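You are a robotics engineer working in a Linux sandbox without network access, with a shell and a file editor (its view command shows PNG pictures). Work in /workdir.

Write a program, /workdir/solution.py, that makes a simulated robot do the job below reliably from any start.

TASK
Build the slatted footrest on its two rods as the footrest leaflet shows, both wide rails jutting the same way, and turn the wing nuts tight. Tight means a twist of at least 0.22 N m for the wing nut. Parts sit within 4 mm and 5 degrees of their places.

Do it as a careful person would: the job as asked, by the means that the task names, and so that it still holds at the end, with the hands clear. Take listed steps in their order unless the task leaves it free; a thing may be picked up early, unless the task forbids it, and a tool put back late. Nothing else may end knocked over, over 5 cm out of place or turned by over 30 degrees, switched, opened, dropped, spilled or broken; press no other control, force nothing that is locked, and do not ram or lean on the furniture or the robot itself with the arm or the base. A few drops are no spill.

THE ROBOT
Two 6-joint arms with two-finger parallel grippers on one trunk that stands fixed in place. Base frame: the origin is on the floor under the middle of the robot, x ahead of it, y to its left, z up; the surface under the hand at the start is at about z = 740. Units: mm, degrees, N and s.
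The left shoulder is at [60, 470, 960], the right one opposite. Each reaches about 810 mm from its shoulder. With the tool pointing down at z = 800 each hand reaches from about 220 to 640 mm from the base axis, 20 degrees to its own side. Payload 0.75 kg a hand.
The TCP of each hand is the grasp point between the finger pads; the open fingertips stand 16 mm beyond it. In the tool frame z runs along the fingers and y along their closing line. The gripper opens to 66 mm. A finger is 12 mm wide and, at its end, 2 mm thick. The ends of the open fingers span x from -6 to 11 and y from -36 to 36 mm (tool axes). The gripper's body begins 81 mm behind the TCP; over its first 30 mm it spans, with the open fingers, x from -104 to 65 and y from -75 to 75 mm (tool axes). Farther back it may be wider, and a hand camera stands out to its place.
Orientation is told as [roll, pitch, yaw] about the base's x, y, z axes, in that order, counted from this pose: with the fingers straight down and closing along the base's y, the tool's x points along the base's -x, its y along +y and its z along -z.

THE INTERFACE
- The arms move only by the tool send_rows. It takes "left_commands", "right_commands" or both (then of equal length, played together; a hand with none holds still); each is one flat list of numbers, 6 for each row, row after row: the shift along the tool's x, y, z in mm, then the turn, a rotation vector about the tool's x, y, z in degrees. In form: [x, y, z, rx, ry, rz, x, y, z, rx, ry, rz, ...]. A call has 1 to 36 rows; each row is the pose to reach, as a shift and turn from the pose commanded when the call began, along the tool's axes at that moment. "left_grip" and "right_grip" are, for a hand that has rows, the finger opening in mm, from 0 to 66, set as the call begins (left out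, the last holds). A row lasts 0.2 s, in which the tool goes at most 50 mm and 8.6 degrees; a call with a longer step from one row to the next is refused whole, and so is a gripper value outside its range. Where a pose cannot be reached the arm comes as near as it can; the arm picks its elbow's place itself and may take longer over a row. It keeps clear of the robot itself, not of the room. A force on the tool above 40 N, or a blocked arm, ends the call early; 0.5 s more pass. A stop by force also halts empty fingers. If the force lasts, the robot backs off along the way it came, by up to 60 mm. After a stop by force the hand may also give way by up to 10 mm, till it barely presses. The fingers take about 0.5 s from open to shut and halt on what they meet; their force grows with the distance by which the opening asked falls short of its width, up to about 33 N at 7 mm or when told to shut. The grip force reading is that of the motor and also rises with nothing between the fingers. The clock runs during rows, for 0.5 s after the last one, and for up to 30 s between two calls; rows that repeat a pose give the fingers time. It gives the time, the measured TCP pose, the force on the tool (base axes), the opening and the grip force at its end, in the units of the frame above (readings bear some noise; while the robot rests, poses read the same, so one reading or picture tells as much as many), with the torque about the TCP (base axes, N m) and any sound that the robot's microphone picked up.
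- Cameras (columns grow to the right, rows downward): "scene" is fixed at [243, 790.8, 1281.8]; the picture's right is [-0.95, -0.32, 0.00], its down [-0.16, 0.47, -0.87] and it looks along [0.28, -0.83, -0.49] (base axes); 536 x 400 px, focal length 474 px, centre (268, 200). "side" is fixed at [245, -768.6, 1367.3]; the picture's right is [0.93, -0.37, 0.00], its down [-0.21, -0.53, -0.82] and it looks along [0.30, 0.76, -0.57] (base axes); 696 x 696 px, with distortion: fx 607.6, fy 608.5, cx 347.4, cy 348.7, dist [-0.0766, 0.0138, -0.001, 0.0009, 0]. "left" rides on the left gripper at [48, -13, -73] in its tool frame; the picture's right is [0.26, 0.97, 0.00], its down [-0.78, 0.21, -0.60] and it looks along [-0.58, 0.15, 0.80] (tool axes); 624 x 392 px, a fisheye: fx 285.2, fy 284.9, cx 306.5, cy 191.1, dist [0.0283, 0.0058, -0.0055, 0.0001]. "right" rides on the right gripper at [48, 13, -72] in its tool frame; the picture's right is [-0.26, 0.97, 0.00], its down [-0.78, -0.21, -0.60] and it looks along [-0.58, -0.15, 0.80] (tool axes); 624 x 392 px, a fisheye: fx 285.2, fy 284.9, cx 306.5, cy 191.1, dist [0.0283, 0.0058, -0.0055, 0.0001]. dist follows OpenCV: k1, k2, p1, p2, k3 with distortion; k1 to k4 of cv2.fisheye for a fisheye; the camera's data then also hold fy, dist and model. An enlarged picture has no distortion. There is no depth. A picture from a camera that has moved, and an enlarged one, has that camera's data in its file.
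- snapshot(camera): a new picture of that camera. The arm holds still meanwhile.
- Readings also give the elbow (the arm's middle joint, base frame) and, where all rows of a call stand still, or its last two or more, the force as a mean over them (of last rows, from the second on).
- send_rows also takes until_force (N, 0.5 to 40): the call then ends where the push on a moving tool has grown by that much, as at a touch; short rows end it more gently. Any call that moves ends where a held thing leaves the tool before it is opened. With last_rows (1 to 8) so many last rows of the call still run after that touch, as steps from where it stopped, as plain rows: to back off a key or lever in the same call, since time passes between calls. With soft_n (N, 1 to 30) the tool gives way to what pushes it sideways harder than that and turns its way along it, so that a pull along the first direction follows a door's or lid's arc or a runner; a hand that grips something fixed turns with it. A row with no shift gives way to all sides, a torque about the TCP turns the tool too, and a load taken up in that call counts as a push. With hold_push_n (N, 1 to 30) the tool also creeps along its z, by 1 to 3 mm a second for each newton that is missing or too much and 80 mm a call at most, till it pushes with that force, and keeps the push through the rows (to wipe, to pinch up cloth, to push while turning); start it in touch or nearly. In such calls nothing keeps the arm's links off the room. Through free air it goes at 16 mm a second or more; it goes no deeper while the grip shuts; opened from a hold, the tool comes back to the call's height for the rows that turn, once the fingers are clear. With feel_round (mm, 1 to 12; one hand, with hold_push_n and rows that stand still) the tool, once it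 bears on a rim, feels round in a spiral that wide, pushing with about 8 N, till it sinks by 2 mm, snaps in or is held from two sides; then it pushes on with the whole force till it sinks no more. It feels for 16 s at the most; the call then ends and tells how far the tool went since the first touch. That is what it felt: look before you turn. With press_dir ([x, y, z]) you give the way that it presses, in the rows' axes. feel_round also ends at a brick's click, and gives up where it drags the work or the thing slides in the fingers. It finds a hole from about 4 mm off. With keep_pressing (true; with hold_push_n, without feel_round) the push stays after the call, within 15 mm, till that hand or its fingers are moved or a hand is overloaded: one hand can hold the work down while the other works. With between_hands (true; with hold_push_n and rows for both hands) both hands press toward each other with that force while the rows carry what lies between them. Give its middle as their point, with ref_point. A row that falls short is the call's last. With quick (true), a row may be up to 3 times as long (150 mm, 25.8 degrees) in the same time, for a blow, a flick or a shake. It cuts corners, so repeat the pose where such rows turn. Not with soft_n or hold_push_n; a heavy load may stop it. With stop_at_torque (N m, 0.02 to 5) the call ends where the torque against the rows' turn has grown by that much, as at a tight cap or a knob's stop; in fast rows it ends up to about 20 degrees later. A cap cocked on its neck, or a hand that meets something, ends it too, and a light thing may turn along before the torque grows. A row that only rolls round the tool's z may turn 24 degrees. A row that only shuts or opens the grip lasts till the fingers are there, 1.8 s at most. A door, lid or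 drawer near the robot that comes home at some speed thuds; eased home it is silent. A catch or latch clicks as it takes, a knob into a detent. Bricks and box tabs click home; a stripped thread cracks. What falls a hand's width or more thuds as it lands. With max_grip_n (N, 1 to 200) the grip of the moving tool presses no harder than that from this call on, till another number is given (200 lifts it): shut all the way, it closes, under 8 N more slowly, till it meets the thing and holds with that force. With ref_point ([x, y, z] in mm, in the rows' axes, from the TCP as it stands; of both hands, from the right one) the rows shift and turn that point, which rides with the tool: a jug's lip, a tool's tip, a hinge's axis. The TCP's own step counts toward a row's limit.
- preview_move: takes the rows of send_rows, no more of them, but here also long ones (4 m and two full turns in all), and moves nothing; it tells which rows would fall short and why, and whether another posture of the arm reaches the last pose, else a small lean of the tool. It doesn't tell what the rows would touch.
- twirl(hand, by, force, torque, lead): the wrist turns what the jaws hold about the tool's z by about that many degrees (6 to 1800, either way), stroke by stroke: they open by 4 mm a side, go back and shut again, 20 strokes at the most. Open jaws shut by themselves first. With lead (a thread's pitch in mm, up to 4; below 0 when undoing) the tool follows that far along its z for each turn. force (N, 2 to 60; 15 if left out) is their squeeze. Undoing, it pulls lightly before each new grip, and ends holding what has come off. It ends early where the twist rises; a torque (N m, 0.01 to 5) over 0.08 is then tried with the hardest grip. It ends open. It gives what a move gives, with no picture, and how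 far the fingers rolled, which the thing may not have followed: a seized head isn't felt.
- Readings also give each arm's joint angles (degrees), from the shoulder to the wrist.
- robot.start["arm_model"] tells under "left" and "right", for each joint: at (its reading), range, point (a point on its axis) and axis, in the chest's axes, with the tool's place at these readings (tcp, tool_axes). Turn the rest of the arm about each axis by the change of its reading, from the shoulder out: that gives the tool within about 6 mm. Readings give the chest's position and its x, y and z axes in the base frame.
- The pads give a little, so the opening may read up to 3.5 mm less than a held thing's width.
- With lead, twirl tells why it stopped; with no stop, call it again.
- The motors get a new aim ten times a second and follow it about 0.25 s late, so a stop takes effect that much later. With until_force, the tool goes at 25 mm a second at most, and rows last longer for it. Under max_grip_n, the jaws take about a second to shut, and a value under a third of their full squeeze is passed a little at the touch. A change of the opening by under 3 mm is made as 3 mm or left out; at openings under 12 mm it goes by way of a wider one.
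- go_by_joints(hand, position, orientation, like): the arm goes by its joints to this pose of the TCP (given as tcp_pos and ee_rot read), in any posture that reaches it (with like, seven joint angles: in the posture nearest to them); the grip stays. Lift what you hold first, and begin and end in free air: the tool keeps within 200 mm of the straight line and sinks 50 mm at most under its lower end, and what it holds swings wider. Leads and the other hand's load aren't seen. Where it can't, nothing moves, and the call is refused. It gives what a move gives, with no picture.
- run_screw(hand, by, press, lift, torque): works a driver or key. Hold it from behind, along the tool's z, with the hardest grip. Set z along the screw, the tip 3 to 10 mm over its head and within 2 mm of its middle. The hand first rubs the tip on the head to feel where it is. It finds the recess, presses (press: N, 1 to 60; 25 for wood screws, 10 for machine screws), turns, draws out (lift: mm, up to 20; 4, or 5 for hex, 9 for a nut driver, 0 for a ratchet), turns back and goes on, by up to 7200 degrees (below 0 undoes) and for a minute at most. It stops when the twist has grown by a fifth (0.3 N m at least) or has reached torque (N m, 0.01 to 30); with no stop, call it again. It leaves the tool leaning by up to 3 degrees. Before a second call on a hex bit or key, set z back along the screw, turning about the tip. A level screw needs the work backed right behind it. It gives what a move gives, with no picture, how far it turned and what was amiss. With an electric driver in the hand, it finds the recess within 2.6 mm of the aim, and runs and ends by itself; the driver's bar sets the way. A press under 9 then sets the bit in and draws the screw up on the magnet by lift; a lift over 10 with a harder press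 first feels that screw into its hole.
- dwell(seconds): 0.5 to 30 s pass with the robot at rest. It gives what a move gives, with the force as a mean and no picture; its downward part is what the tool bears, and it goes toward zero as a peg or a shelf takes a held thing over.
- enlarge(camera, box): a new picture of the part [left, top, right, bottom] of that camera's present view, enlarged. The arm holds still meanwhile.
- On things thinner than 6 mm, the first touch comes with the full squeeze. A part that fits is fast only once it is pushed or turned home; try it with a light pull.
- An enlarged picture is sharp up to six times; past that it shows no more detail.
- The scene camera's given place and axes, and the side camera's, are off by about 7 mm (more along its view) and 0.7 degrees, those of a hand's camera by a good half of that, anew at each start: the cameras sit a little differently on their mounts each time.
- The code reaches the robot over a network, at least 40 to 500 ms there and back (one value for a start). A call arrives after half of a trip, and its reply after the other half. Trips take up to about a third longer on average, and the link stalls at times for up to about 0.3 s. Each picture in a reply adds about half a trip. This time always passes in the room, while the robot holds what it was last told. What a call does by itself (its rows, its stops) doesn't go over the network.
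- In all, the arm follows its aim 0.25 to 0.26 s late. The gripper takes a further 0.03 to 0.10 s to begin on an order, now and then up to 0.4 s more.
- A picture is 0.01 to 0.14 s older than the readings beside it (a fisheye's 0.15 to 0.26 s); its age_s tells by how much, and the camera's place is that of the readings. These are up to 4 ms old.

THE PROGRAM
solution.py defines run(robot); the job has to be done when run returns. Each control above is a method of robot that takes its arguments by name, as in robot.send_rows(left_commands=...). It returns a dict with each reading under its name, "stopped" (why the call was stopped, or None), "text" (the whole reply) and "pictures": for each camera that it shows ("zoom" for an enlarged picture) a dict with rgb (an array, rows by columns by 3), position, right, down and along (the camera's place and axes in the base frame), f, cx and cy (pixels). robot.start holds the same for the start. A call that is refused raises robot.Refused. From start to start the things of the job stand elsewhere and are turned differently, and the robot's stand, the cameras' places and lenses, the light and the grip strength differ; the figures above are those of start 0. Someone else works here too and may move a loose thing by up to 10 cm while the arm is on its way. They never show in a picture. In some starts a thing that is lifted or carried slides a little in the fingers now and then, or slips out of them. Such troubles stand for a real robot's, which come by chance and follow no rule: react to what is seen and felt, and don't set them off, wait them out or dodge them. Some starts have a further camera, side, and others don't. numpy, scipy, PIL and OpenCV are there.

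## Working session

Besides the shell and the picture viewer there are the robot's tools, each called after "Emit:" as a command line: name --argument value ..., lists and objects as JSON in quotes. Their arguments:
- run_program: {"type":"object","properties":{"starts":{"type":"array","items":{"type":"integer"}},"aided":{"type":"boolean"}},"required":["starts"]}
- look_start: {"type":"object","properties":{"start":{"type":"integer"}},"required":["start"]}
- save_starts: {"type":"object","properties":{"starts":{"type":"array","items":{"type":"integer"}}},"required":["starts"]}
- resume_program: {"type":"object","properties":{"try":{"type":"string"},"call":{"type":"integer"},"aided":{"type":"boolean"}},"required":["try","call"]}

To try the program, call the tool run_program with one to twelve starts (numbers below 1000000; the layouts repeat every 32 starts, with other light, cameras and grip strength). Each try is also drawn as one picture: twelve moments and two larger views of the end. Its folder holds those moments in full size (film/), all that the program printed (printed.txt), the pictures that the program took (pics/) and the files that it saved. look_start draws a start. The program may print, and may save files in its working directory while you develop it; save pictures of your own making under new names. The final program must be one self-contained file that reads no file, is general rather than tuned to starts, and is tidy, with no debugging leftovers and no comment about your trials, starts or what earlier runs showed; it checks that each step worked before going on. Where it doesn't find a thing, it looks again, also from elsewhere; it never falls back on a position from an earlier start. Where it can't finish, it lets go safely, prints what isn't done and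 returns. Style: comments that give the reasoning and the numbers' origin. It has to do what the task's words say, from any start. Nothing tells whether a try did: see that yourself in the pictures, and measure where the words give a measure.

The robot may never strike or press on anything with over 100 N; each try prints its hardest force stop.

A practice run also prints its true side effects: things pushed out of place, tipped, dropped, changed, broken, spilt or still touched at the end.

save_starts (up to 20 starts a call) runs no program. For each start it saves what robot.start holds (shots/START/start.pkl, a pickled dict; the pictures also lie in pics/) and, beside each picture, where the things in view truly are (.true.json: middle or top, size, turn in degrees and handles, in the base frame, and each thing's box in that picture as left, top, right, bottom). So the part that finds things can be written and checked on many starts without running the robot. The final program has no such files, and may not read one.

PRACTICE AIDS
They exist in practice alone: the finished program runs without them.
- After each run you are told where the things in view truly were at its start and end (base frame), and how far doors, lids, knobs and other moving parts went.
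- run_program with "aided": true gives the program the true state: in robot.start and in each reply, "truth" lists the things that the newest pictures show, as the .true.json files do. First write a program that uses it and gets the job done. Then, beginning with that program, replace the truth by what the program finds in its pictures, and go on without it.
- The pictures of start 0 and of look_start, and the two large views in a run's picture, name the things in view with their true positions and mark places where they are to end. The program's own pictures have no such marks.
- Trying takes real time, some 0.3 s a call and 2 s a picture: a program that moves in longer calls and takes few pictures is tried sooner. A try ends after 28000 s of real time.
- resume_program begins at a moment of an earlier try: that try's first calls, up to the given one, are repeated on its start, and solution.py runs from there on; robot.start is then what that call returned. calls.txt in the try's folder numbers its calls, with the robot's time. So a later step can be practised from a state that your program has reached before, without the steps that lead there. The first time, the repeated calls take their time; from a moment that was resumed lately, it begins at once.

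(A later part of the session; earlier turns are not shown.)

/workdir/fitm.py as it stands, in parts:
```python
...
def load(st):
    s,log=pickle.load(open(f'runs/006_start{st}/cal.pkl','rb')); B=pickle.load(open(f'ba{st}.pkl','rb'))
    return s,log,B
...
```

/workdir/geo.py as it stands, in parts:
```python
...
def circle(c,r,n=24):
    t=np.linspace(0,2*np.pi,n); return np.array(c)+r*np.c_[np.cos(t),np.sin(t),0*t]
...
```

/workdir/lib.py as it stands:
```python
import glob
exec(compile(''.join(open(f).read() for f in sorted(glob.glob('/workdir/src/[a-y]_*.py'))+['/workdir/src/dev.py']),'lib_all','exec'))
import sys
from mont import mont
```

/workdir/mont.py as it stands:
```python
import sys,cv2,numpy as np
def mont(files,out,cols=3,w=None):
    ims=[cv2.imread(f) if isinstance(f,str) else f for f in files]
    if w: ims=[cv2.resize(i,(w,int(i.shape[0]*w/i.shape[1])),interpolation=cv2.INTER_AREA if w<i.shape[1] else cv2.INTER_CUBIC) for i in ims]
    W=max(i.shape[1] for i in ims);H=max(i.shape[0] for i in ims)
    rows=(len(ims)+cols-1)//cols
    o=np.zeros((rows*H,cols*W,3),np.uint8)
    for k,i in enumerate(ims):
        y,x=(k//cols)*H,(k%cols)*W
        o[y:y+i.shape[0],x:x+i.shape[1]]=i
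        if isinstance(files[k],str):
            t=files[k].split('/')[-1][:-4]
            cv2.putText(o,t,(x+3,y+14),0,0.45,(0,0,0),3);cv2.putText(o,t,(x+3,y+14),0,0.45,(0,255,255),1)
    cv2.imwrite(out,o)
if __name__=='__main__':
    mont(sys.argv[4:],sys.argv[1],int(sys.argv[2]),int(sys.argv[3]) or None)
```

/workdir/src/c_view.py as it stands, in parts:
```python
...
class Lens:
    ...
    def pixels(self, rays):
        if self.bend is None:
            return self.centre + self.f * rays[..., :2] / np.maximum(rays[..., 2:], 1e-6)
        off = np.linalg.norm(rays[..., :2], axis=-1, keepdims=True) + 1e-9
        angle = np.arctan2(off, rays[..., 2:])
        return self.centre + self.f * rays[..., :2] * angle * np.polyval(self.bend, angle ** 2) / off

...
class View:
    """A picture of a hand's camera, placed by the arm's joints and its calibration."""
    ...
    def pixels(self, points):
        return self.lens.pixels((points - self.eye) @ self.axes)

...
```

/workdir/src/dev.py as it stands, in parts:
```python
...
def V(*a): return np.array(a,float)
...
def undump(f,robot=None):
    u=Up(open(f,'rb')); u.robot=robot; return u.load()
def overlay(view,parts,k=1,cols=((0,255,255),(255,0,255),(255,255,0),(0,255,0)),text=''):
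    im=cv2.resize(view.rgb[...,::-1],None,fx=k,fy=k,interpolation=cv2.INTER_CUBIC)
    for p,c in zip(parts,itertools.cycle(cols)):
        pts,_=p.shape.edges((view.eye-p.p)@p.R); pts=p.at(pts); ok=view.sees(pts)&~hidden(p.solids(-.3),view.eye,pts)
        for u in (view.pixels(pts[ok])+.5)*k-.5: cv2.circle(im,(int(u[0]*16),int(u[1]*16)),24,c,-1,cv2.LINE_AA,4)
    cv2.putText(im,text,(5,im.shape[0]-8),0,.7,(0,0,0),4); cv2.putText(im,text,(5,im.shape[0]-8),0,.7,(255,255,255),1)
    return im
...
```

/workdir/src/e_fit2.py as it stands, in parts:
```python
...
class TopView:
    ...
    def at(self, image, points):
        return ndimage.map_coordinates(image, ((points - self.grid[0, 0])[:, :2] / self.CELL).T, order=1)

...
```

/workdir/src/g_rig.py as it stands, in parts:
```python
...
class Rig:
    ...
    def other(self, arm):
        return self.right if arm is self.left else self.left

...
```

View /workdir/v/a.png

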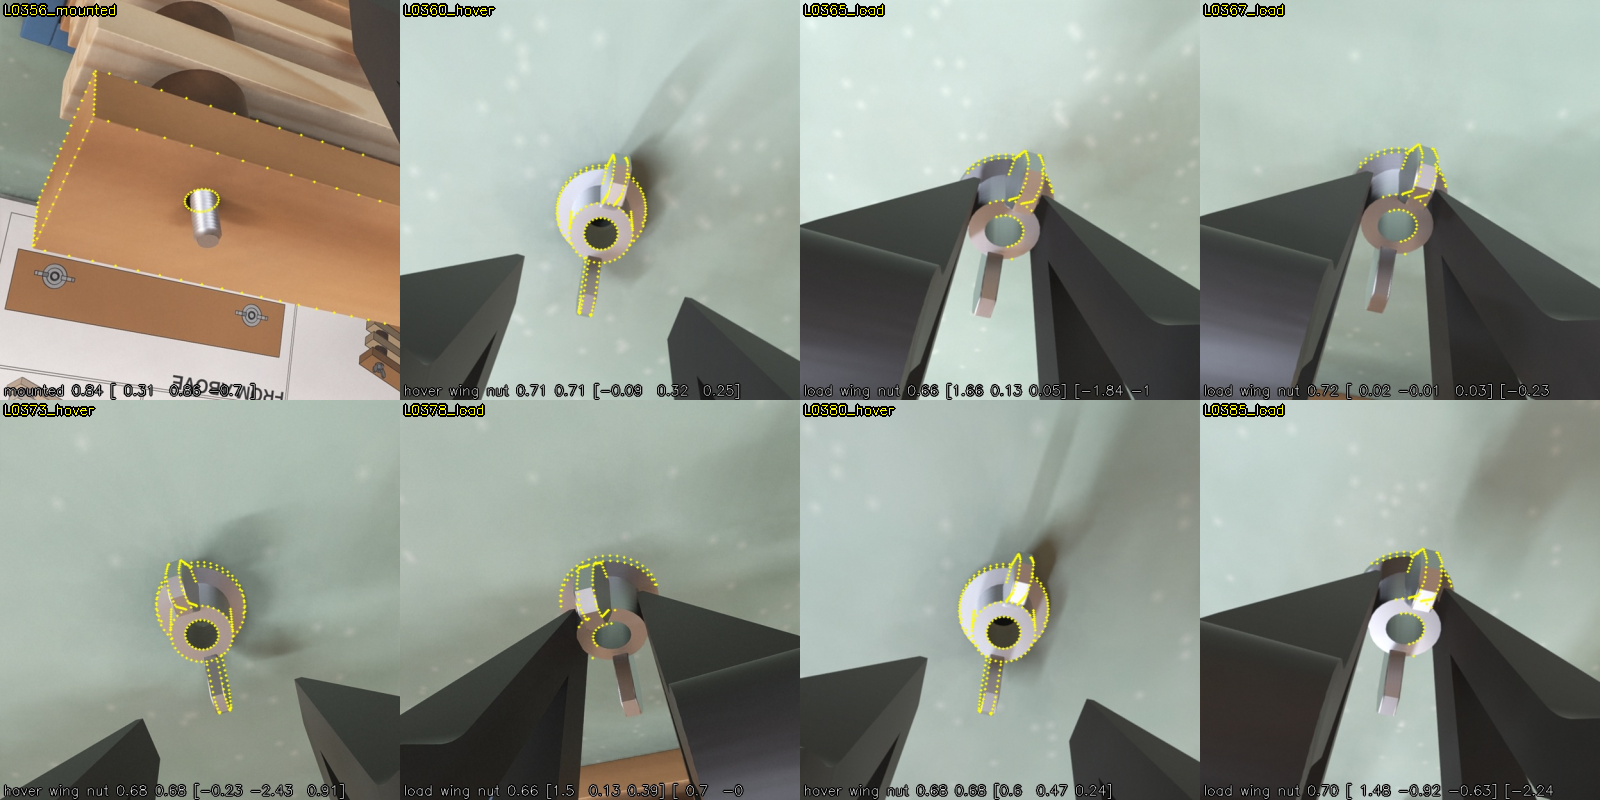

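```bash
cd /workdir && ls runs/022_start0/pics | tail -12; cat > t11.py <<'EOF'
from lib import *
def pic(f):
    d=json.load(open(f[:-4]+'.json')); d={k:(np.array(v) if isinstance(v,list) else v) for k,v in d.items()}; d['rgb']=cv2.imread(f)[...,::-1].copy(); return d
m,_=undump('runs/022_start0/ck_nuts.pkl'); fs=sorted(glob.glob('runs/022_start0/pics/*.png'))
out=[]
for f,a in ((fs[-1],m.left),(fs[-3],m.right)):
    a.q=a.at.copy(); a.gap=14.8; v=View(a,pic(f),m.other(a)); p,R=v.tools[a]
    im=overlay(v,[]); 
    for side in (1,-1):
      for x,z,c in ((8,17,0),(-2,17,0),(13,0,1),(-9,0,1),(19,-20,2),(-17,-20,2)):
        u=v.pixels(p+R@V(x,side*8,z)); cv2.circle(im,tuple(int(k) for k in u),4,[(0,255,255),(0,255,0),(255,0,255)][c],-1)
    out.append(im); print(a.errors[6:12],m.loads[a].p)
mont(out,'v/a.png',2)
EOF
python3 t11.py
```

```text
412_zoom.json
412_zoom.png
414_zoom.json
414_zoom.png
420_zoom.json
420_zoom.png
426_zoom.json
426_zoom.png
428_zoom.json
428_zoom.png
433_zoom.json
433_zoom.png
[-0.08 -1.59 -4.79 -0.23 -0.66  0.03] [ 0.85  1.28 22.94]
[-0.37  4.4  -3.77 -0.21 -0.77  0.12] [ 5.02  0.23 26.07]
```

View /workdir/v/a.png

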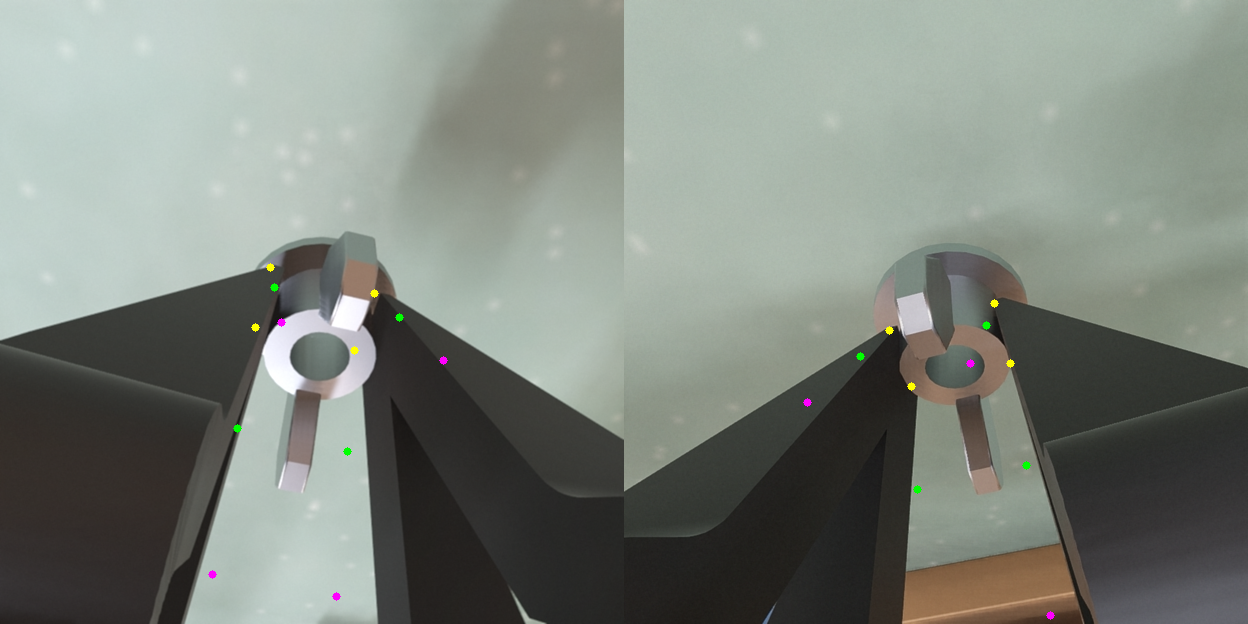

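```bash
cd /workdir && wc -l src/*.py dev.py && cat src/a_base.py src/b_arm.py src/c_view.py
```

```text
   60 src/a_base.py
  113 src/b_arm.py
  204 src/c_view.py
  108 src/d_parts.py
   68 src/dev.py
   85 src/e_fit.py
  156 src/e_fit2.py
   91 src/f_plan.py
   97 src/g_rig.py
  208 src/h_job.py
  175 src/i_thread.py
   25 src/kin.py
 1390 totalwc: dev.py: No such file or directory
```

```bash
cd /workdir && cat src/d_parts.py src/e_fit.py
```

```text
# ---------------------------------------------------------------------------------------------------------------
# The parts, measured in pictures (mm). Each has its origin in the middle of its underside, a rod in its tip.
# ---------------------------------------------------------------------------------------------------------------
LAYER = 20.0         # thickness of rails, slats and spacers
ROD_PITCH = 220.0    # between the rods, and between a bar's holes
ROD_LENGTH = 135.0   # above the base rail


class Shape:
    """The edges that a part shows and the solids that it fills."""

    def __init__(self, name, width, solids, rings=(), flanks=(), lines=(), holes=((0, 0, 0),), least_support=0.6):
        """rings: (x, y, z, radius); flanks: upright cylinders (radius, bottom, top); lines: (from, to).

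        width is taken where the jaws hold the part. least_support is the share of its edges that must show in a
        picture for the part to count as seen."""
        self.name, self.width, self.solids, self.flanks = name, width, solids, flanks
        self.holes, self.least_support = np.array(holes, float), least_support
        self.is_bar = len(holes) == 2
        points, ways = [], []
        for *middle, radius in rings:
            for angle in np.linspace(0, 360, int(16 + 2.5 * radius), endpoint=False):
                points.append(middle + radius * heading(angle))
                ways.append(heading(angle + 90))
        for a, b in np.array(lines, float):
            length = np.linalg.norm(b - a)
            count = int(np.sqrt(5 * length))
            points += list(a + (b - a) * (np.arange(count)[:, None] + 0.5) / count)
            ways += [(b - a) / length] * count
        self.points, self.ways = np.array(points), np.array(ways)

    def edges(self, eye):
        """Points on the edges and the edges' directions there, as seen from an eye in the part's frame."""
        points, ways = [self.points], [self.ways]
        for radius, bottom, top in self.flanks:
            spread = np.degrees(np.arccos(min(1.0, radius / np.hypot(*eye[:2]))))
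            heights = np.linspace(bottom + 1, top - 1, int(np.sqrt(8 * (top - bottom))))[:, None] * UP
            for side in (1, -1):
                points.append(radius * heading(azimuth_of(eye) + side * spread) + heights)
                ways.append(np.tile(UP, (len(heights), 1)))
        return np.concatenate(points), np.concatenate(ways)


def loop(corners):
    return list(zip(corners, corners[1:] + corners[:1]))


def bar_shape(name, width):
    """A bar 300 mm long along x, with its holes 19 mm from its +y side."""
    corners = [(150, width / 2), (-150, width / 2), (-150, -width / 2), (150, -width / 2)]
    lines = [edge for z in (0, LAYER) for edge in loop([(*c, z) for c in corners])]
    lines += [((*c, 0), (*c, LAYER)) for c in corners]
    holes = [(x, width / 2 - 19, 0) for x in (-ROD_PITCH / 2, ROD_PITCH / 2)]
    return Shape(name, width, [block([-150, -width / 2, 0], [150, width / 2, LAYER])],
                 rings=[(x, y, LAYER, 5) for x, y, _ in holes], lines=lines, holes=holes, least_support=0.65)


def nut_shape():
    """A flange, a hub and two flat wings along x."""
    wing = [(8, 3), (13, 4), (19, 13), (20, 20), (18, 24), (14, 23), (8, 14)]
    lines = [edge for side in (1, -1) for y in (1.5, -1.5) for edge in loop([(side * x, y, z) for x, z in wing])[:-1]]
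    wings = [solid([0, 1, 0, 1.5], [0, -1, 0, 1.5], *[[side * (z1 - z0), 0, x0 - x1, x0 * z1 - x1 * z0]
                                                      for (x0, z0), (x1, z1) in loop(wing)]) for side in (1, -1)]
    return Shape("wing nut", 16, [drum(12, 0, 2), drum(8, 2, 14), *wings], flanks=[(8, 2, 14)], lines=lines,
                 rings=[(0, 0, 0, 12), (0, 0, 2, 12), (0, 0, 14, 8), (0, 0, 14, 4.25)], least_support=0.5)


SPACER = Shape("spacer", 36, [drum(18, 0, LAYER)], flanks=[(18, 0, LAYER)],
               rings=[(0, 0, 0, 18), (0, 0, LAYER, 18), (0, 0, LAYER, 5)])
SLAT, RAIL, NUT = bar_shape("slat", 38), bar_shape("wide rail", 58), nut_shape()
ROD = Shape("rod", 8, [drum(3.5, -ROD_LENGTH, 0)], rings=[(0, 0, 0, 3)], flanks=[(3.7, -22, -1), (4, -60, -22)])


class Part:
    def __init__(self, shape, p, yaw=0.0):
        self.shape, self.p, self.R = shape, np.array(p, float), turn([0, 0, yaw])

    @property
    def yaw(self):
        return azimuth_of(self.R[:, 0])

    def at(self, points):
        return self.p + np.asarray(points) @ self.R.T

    def hole_near(self, point):
        """The lower end of the hole that is nearest to the point, in the part's frame."""
        return self.shape.holes[np.linalg.norm(self.at(self.shape.holes) - point, axis=1).argmin()]

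    def carried(self, p, R):
        """The part, known in a hand's frame, where it is when that hand has this pose."""
        part = copy.copy(self)
        part.p, part.R = p + R @ self.p, R @ self.R
        return part

    def seen_from(self, p, R):
        """The part in the frame of a hand that has this pose."""
        return self.carried(-R.T @ p, R.T)

    def solids(self, swell=0.0):
        return [moved(s, self.p, self.R, swell) for s in self.shape.solids]

    def outline(self):
        """Points that stand for the part as an obstacle."""
        if self.shape is ROD:
            return self.at([4 * heading(a) - z * UP for a in (0, 90, 180, 270) for z in np.linspace(0, ROD_LENGTH, 14)])
        return self.at(self.shape.points)


# ---------------------------------------------------------------------------------------------------------------
# Fitting a part's edges to a picture
# ---------------------------------------------------------------------------------------------------------------
def edge_marks(view, part, reach, covers, near):
    """Looks across each visible edge of the part for changes of colour within reach (mm).

    Gives the edge points, the directions looked along, the changes' offsets and weights, and the step in mm."""
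    points, ways = part.shape.edges((view.eye - part.p) @ part.R)
    points, ways = part.at(points), ways @ part.R.T
    across = np.cross(unit(points - view.eye), ways)
    keep = (np.linalg.norm(across, axis=1) > 0.3) & view.sees(points) & near(points)
    keep[keep] = ~hidden(part.solids(-0.3) + covers, view.eye, points[keep])
    if keep.sum() < 12:
        return None
    points, ways, across = points[keep], ways[keep], unit(across[keep])
    pixel = np.median(np.linalg.norm(points - view.eye, axis=1)) / view.lens.f[0]
    step = max(0.8 * pixel, reach / 16)
    offsets = np.arange(-int(reach / step) - 3, int(reach / step) + 4) * step
    line = points[:, None] + offsets[:, None] * across[:, None]
    # Averaging along the edge evens out grain, specks and the teeth of a thread.
    strip = np.concatenate([line + shift * ways[:, None] for shift in (-0.45, 0, 0.45)])
    shades = np.log(view.colours(strip, 0.8 * step / pixel).reshape(3, *line.shape).mean(0) + 15)
    change = np.linalg.norm(shades[:, 2:] - shades[:, :-2], axis=2)
    before, here, after = change[:, :-2], change[:, 1:-1], change[:, 2:]
    peak = (here > before) & (here >= after)
    places = offsets[2:-2] + step * peak * (after - before) / (2 * np.maximum(2 * here - before - after, 1e-9))
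    return points, across, places, peak * here ** 2 / (here ** 2 + 0.06 ** 2), step


def backing(places, weights, offsets, width):
    """For each edge point, how well a change of colour bears out an edge at the given offset (0 to 1)."""
    return (weights * np.exp(-0.5 * ((places - offsets[..., None]) / width) ** 2)).max(-1)


class Fit:
    """A part as it best fits one picture, starting from a guess.

    slack is how far off the guess may be: three shifts (mm) and three turns (degrees) about the pivot, a point
    in the part's frame. Only edges within the radius of the pivot are used; covers are solids that may hide them."""

    def __init__(self, view, guess, slack, pivot=(0, 0, 0), radius=200.0, covers=()):
        self.part, self.pivot, self.support = copy.copy(guess), np.array(pivot, float), 0.0
        self.view, slack = view, np.maximum(slack, 1e-3)
        self.spread, moved_by, widest = np.diag(slack ** 2), np.zeros(6), slack[:3].max()
        for stage, reach in enumerate((1.5 * widest + 2, 2.5, 1.2)):
            centre = self.point
            marks = edge_marks(view, self.part, reach, list(covers),
                               lambda points: np.linalg.norm(points - centre, axis=1) < radius)
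            if marks is None:
                self.support = 0.0
                return
            points, across, places, weights, step = marks
            J = np.c_[across, np.radians(np.cross(points - centre, across))]
            x = np.r_[self.best_shift(marks, slack[:3]), 0, 0, 0] if stage == 0 else np.zeros(6)
            for width in step * np.array([2.5, 2, 1.5, 1.5, 1.2, 1.2]) + 0.08:
                pull = weights * np.exp(-0.5 * ((places - (J @ x)[:, None]) / width) ** 2)
                pull /= pull.sum(1, keepdims=True) + 0.3   # the 0.3 stands for: no edge shows here
                # Neighbouring edge points err alike, so about five of them count as one measurement.
                H = J.T @ (J * pull.sum(1, keepdims=True)) / (5 * width ** 2) + np.diag(slack ** -2)
                x = np.linalg.solve(H, J.T @ (pull * places).sum(1) / (5 * width ** 2) - moved_by / slack ** 2)
            moved_by += x
            self.part.R = turn(x[3:]) @ self.part.R
            self.part.p = centre + x[:3] - self.part.R @ self.pivot
            self.spread, self.support = np.linalg.inv(H), backing(places, weights, J @ x, width + 0.1).mean()

    @property
    def point(self):
        return self.part.at(self.pivot)

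    def best_shift(self, marks, slack):
        """Tries a grid of shifts across the line of sight, each made the cheapest way that the slack allows."""
        _, across, places, weights, step = marks
        sight = unit(self.point - self.view.eye)
        plane = np.linalg.svd(sight[None])[2][1:]
        cheapest = (plane * slack ** 2).T @ np.linalg.inv((plane * slack ** 2) @ plane.T)
        count = places.shape[1] // 2
        offsets = np.arange(-count, count + 1) * step
        shifts = np.array(list(itertools.product(offsets, offsets))) @ cheapest.T
        stretch = np.linalg.norm(shifts / slack, axis=1)
        shifts, stretch = shifts[stretch < 1.5], stretch[stretch < 1.5]
        table = backing(places, weights, offsets[:, None], 1.2 * step)
        index = (np.rint(shifts @ across.T / step).astype(int) + count).clip(0, 2 * count)
        return shifts[(table[index, np.arange(len(across))].mean(1) - 0.03 * stretch ** 2).argmax()]
```

```bash
cd /workdir && cat src/e_fit2.py src/f_plan.py
```

```text
# ---------------------------------------------------------------------------------------------------------------
# Finding the parts on the table
# ---------------------------------------------------------------------------------------------------------------
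class TopView:
    """The pictures merged into one of a level plane, from above. Colours are relative to the table's."""
    CELL = 1.5   # mm

    def __init__(self, views, height, area):
        xs, ys = (np.arange(low, high, self.CELL) for low, high in area.T)
        self.grid = np.dstack([*np.meshgrid(xs, ys, indexing="ij"), np.full((len(xs), len(ys)), height)])
        total, weights = np.zeros(self.grid.shape), np.zeros(self.grid.shape[:2])
        for view in views:
            seen = view.sees(self.grid[::3, ::3]).repeat(3, 0).repeat(3, 1)[:len(xs), :len(ys)]
            far = np.linalg.norm(self.grid - view.eye, axis=2)
            weight = ndimage.minimum_filter(seen, 7) * (view.eye[2] - height) ** 2 / (far / 17) ** 8
            if weight.any():
                shades = np.log(view.colours(self.grid) + 8)
                table = np.median(shades[weight > 0.02 * weight.max()], 0)
                total += (shades - table) * weight[..., None]
                weights += weight
        self.seen = weights > 0
        shades = total / np.where(self.seen, weights, 1)[..., None]
        self.light, self.red, self.blue = shades.mean(2), shades[..., 0] - shades[..., 1], shades[..., 2] - shades[..., 0]

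    def mean(self, image, outer, inner=0.0):
        """The image's mean over a ring round each cell."""
        steps = np.arange(-int(outer / self.CELL), int(outer / self.CELL) + 1) * self.CELL
        radius = np.hypot(*np.meshgrid(steps, steps))
        ring = (radius >= inner) & (radius <= outer)
        return cv2.filter2D(image.astype(float), -1, ring / ring.sum(), borderType=cv2.BORDER_REPLICATE)

    def at(self, image, points):
        return ndimage.map_coordinates(image, ((points - self.grid[0, 0])[:, :2] / self.CELL).T, order=1)

    def peaks(self, image, least, apart):
        """The image's peaks as points on the table, the highest first."""
        top = (image == ndimage.maximum_filter(image, int(2 * apart / self.CELL))) & (image > least)
        top &= self.mean(self.seen, 12) > 0.99
        points = self.grid[top][np.argsort(-image[top])] * (1, 1, 0) + TABLE * UP
        return [p for i, p in enumerate(points) if (np.linalg.norm(points[:i] - p, axis=1) > apart).all()]


def hole_contrast(top):
    return top.mean(top.light, 10, 6.5) - top.mean(top.light, 3)


def spacer_guesses(top):
    """Dark brown discs, best centred on a darker hole."""
    brown = (top.red > 0.12) & (top.light < -0.1)
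    score = top.mean(brown, 15, 7) + hole_contrast(top).clip(0, 0.8) - top.mean(top.red > 0.17, 36, 28)
    return [Part(SPACER, p) for p in top.peaks(score, 0.5, 16)[:14]]


def nut_guesses(top):
    """Bright metal mirrors the table, so a nut shows as a small patch of fine contrast among the table's colours."""
    fine = np.sqrt(top.mean((top.light - top.mean(top.light, 4)) ** 2, 12).clip(0, None))
    plain = (abs(top.red) < 0.07) & (abs(top.blue) < 0.12)
    lone = (top.mean(plain, 36, 24) > 0.6) & (abs(top.mean(top.red, 12)) < 0.13) & (abs(top.mean(top.blue, 12)) < 0.2)
    return [Part(NUT, p) for p in top.peaks((fine - top.mean(fine, 36, 28)) * lone, 0.02, 16)[:6]]


def bar_guesses(top):
    """Pairs of dark holes a rod pitch apart. Pale wood can wash out to the table's colour, so colour isn't asked."""
    guesses = []
    for a, b in itertools.combinations(top.peaks(hole_contrast(top) * (top.mean(top.light, 14, 8) > -0.4), 0.35, 12)[:16], 2):
        if abs(np.linalg.norm(b - a) - ROD_PITCH) < 6:
            yaw = azimuth_of(b - a)
            guesses.append(Part(SLAT, (a + b) / 2, yaw))
            guesses += [Part(RAIL, (a + b) / 2 + 10 * heading(yaw + flip - 90), yaw + flip) for flip in (0, 180)]
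    return guesses


def base_guesses(top):
    """Beech-coloured oblongs of the wide rail's size, each way round."""
    beech = top.mean((top.red > 0.15) & (top.light > -0.4), 4) > 0.5
    labels, count = ndimage.label(beech)
    guesses = []
    for label in range(1, count + 1):
        middle, sides, angle = cv2.minAreaRect(top.grid[labels == label][:, :2].astype(np.float32))
        if abs(max(sides) - 300) < 25 and abs(min(sides) - RAIL.width) < 20:
            guesses += [Part(RAIL, [*middle, TABLE], angle + 90 * (sides[0] < sides[1]) + flip) for flip in (0, 180)]
    return guesses


def rods_on(base):
    return [Part(ROD, base.at(hole + (LAYER + ROD_LENGTH) * UP)) for hole in RAIL.holes]


def weighted_mean(values, spreads):
    weights = np.linalg.inv(spreads)
    return np.linalg.solve(weights.sum(0), np.einsum("nij,nj->i", weights, values))


def locate(guess, views, slack):
    """Fits an upright part in the nearest pictures that show it. Returns the part and its edges' support (0 to 1)."""
    outline = guess.outline()
    views = sorted((v for v in views if v.sees(outline).mean() > 0.3), key=lambda v: np.linalg.norm(v.eye - guess.p))
    slack = np.array([slack, slack, 2.5, 0, 0, {NUT: 8.0, SLAT: 1.0, RAIL: 1.0}.get(guess.shape, 0)])
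    if guess.shape is NUT and views:   # its wings may point anywhere
        turned = [Part(NUT, guess.p, yaw) for yaw in range(0, 180, 12)]
        scores = [sum(Fit(view, part, slack).support for view in views[:3]) for part in turned]
        guess = turned[np.argmax(scores)]
    fits = sorted((Fit(view, guess, slack) for view in views[:10]), key=lambda fit: -fit.support)
    if not fits or fits[0].support == 0:
        return guess, 0.0
    fits = [fit for fit in fits if fit.support > 0.8 * fits[0].support]
    *shift, yaw = weighted_mean([[*fit.part.p - guess.p, wrap(fit.part.yaw - guess.yaw)] for fit in fits],
                                [fit.spread[np.ix_([0, 1, 2, 5], [0, 1, 2, 5])] + 0.1 * np.eye(4) for fit in fits])
    part = Part(guess.shape, guess.p + shift, guess.yaw + yaw)
    # Chance edges lie elsewhere in each picture, so the support counts at the one agreed place.
    supports = sorted(Fit(view, part, [0.4, 0.4, 0.4, 0, 0, 0.2]).support for view in views[:6])
    return part, np.mean(supports[len(supports) // 2:])


def find_base(views):
    """The base rail and its rods, the left one first."""
    best, best_support = None, 0.55   # true rods score over 0.75, chance edges under 0.4
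    for guess in base_guesses(TopView(views, TABLE + LAYER, WORK_AREA)):
        base = locate(guess, views, 5)[0]
        rods, supports = zip(*(locate(rod, views, 4) for rod in rods_on(base)))
        if min(supports) > best_support:
            best, best_support = (base, sorted(rods, key=lambda rod: -rod.p[1])), min(supports)
    return best


def find_loose(views, base):
    """The parts that lie on the table. Where two fits overlap, the better one counts."""
    top = TopView(views, TABLE + LAYER, WORK_AREA)
    guesses = spacer_guesses(top) + bar_guesses(top) + nut_guesses(TopView(views, TABLE + 12, WORK_AREA))
    fits = [locate(guess, views, 5) for guess in guesses]
    parts = []
    for part, support in sorted(fits, key=lambda fit: -fit[1]):
        taken = [s for other in [base, *parts] for s in other.solids()]
        if support > part.shape.least_support and distance(taken, part.at(5 * UP)) > 5:
            parts.append(part)
    return parts


def with_landmarks(sightings, views, parts):
    """Adds the parts' holes and the rods' tips. They cover the work area, and their heights are known."""
    rows = list(zip(*sightings))
    feature = sightings[1].max() + 1
    for part in parts:
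        covers = [s for other in parts if other is not part for s in other.solids()]
        height = TABLE + (LAYER + ROD_LENGTH if part.shape is ROD else LAYER if part.shape is not NUT else 12)
        for hole in part.shape.holes:
            pivot = hole + (height - TABLE) * UP * (part.shape is not ROD)
            fits = [(number, Fit(view, part, [3, 3, 2, 0, 0, 0.5], pivot, 50, covers))
                    for number, view in enumerate(views) if view.sees(part.at([pivot]))[0]]
            seen = [(number, feature, unit(fit.point - fit.view.eye) @ fit.view.axes, height)
                    for number, fit in fits if fit.support > part.shape.least_support]
            if len(seen) >= 3:
                rows, feature = rows + seen, feature + 1
    return [np.array(column) for column in zip(*rows)]


# ---------------------------------------------------------------------------------------------------------------
# Finding room for the hand
# ---------------------------------------------------------------------------------------------------------------
WRIST_REACH = 596.0   # shoulder to wrist; the arm is straight at 606, and hard to steer close to that
PAD = np.array([0.0, 0.0, 9.0])   # where the pads take hold, in the tool's frame; the roll axis runs through it
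STAND = np.array([[170, y, z] for y in range(-600, 601, 20) for z in (750, 780, 810, 840)])   # the robot's own front


def raised(pose, height):
    return pose[0] + height * UP, pose[1]


def facing(R):
    """The azimuth toward which a hand leans: the one that stance() was given."""
    return azimuth_of(-R[:, 0])


def overreach(arm, p, R):
    return np.linalg.norm(p - arm.hand_length * R[:, 2] - arm.shoulder) - WRIST_REACH


def clearance(arm, poses, gap, obstacles, load=()):
    """The least distance from the hand, its load (solids in the tool's frame) and its forearm to the points."""
    solids, least = [*finger_solids(gap), *HAND_SOLIDS, *load], 100.0
    for p, R in poses:
        near = obstacles[np.linalg.norm(obstacles - p, axis=1) < 380]
        if len(near):
            wrist = p - arm.hand_length * R[:, 2]
            back = unit(arm.shoulder + 80 * UP - wrist)
            beside = near - wrist - ((near - wrist) @ back).clip(0, 250)[:, None] * back
            least = min(least, distance(solids, (near - p) @ R).min(), np.linalg.norm(beside, axis=1).min() - 30)
    return least


def between(poses, step):
    """Poses along the straight lines through the given ones, at most step mm and step / 3 degrees apart."""
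    out = []
    for (p0, R0), (p1, R1) in zip(poses, poses[1:]):
        w = turn_of(R1 @ R0.T)
        count = int(max(np.linalg.norm(p1 - p0), 3 * np.linalg.norm(w)) / step) + 1
        out += [(p0 + s * (p1 - p0), turn(s * w) @ R0) for s in np.arange(1, count + 1) / count]
    return out


def grip_pose(point, R, depth=2.5):
    """The tool's pose with the pads beside an upright line through the point and the tips depth mm above it."""
    lowest_tip = min((R @ (np.array([x, y, 17.0]) - PAD))[2] for x in (-2, 8) for y in (-18, 18))
    return point + (depth - lowest_tip) * UP - R @ PAD, R


def best_grip(arm, choices, gap, obstacles, rise=50.0):
    """Of (cost, pose) choices, the cheapest within reach that leaves room on the way down; tight room costs too."""
    best, best_cost = None, np.inf
    for cost, (p, R) in sorted(choices, key=lambda choice: choice[0]):
        if cost >= best_cost:
            break
        if max(overreach(arm, p + z * UP, R) for z in (0, rise)) < 0:
            room = clearance(arm, [(p + z * UP, R) for z in (0, rise / 2, rise)], gap, obstacles)
            cost += 5 * max(0.0, 12 - room)
            if room > 0 and cost < best_cost:
                q = arm.solve(p, R, arm.at)
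                cost += max(0.0, 20 - q[4])   # a straight wrist loses a degree of freedom
                if arm.allows(q) and cost < best_cost:
                    best, best_cost = (p, R), cost
    return best, best_cost


def grip_choices(arm, part, lean):
    """Ways to take a part that lies on the table, the nearer to the wanted lean the cheaper."""
    outward = azimuth_of(part.p - arm.shoulder)
    if part.shape is SPACER:
        return [(abs(swing) / 4 + abs(slope - lean) / 2 + 2 * abs(tilt),
                 grip_pose(part.p, stance(outward + swing, slope) @ turn([tilt, 0, 0]), 2.5 - abs(tilt) / 6))
                for swing in range(-90, 91, 4) for slope in range(9, 43, 3) for tilt in (0, 6, -6, 12, -12)]
    along = outward + wrap(part.yaw - outward, 180)
    if part.shape is NUT:   # by the hub, the wings between the fingers, the tips just above the flange
        return [(abs(swing) / 2 + abs(slope - lean) + abs(along + flip - outward) / 10,
                 grip_pose(part.p, stance(along + flip + swing, slope), 3.5))
                for flip in (0, 180, -180) for swing in range(-20, 21, 5) for slope in range(lean, 31, 4)
                if abs(along + flip + swing - outward) < 150]
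    return [(back + abs(slope - lean), grip_pose(part.p - back * heading(along), stance(along, slope)))
            for back in range(0, 61, 5) for slope in range(10, 39, 4)]


def end_grip_choices(bar, hole):
    """For two hands: each holds the bar 22 mm outside its hole and leans inward, so its camera sees hole and rod."""
    inward = -np.sign(hole[0]) * bar.R[:, 0]
    return [(30 - slope, grip_pose(bar.at([hole[0], 0, 0]) - 22 * inward, stance(azimuth_of(inward), slope)))
            for slope in (26, 30)]
```

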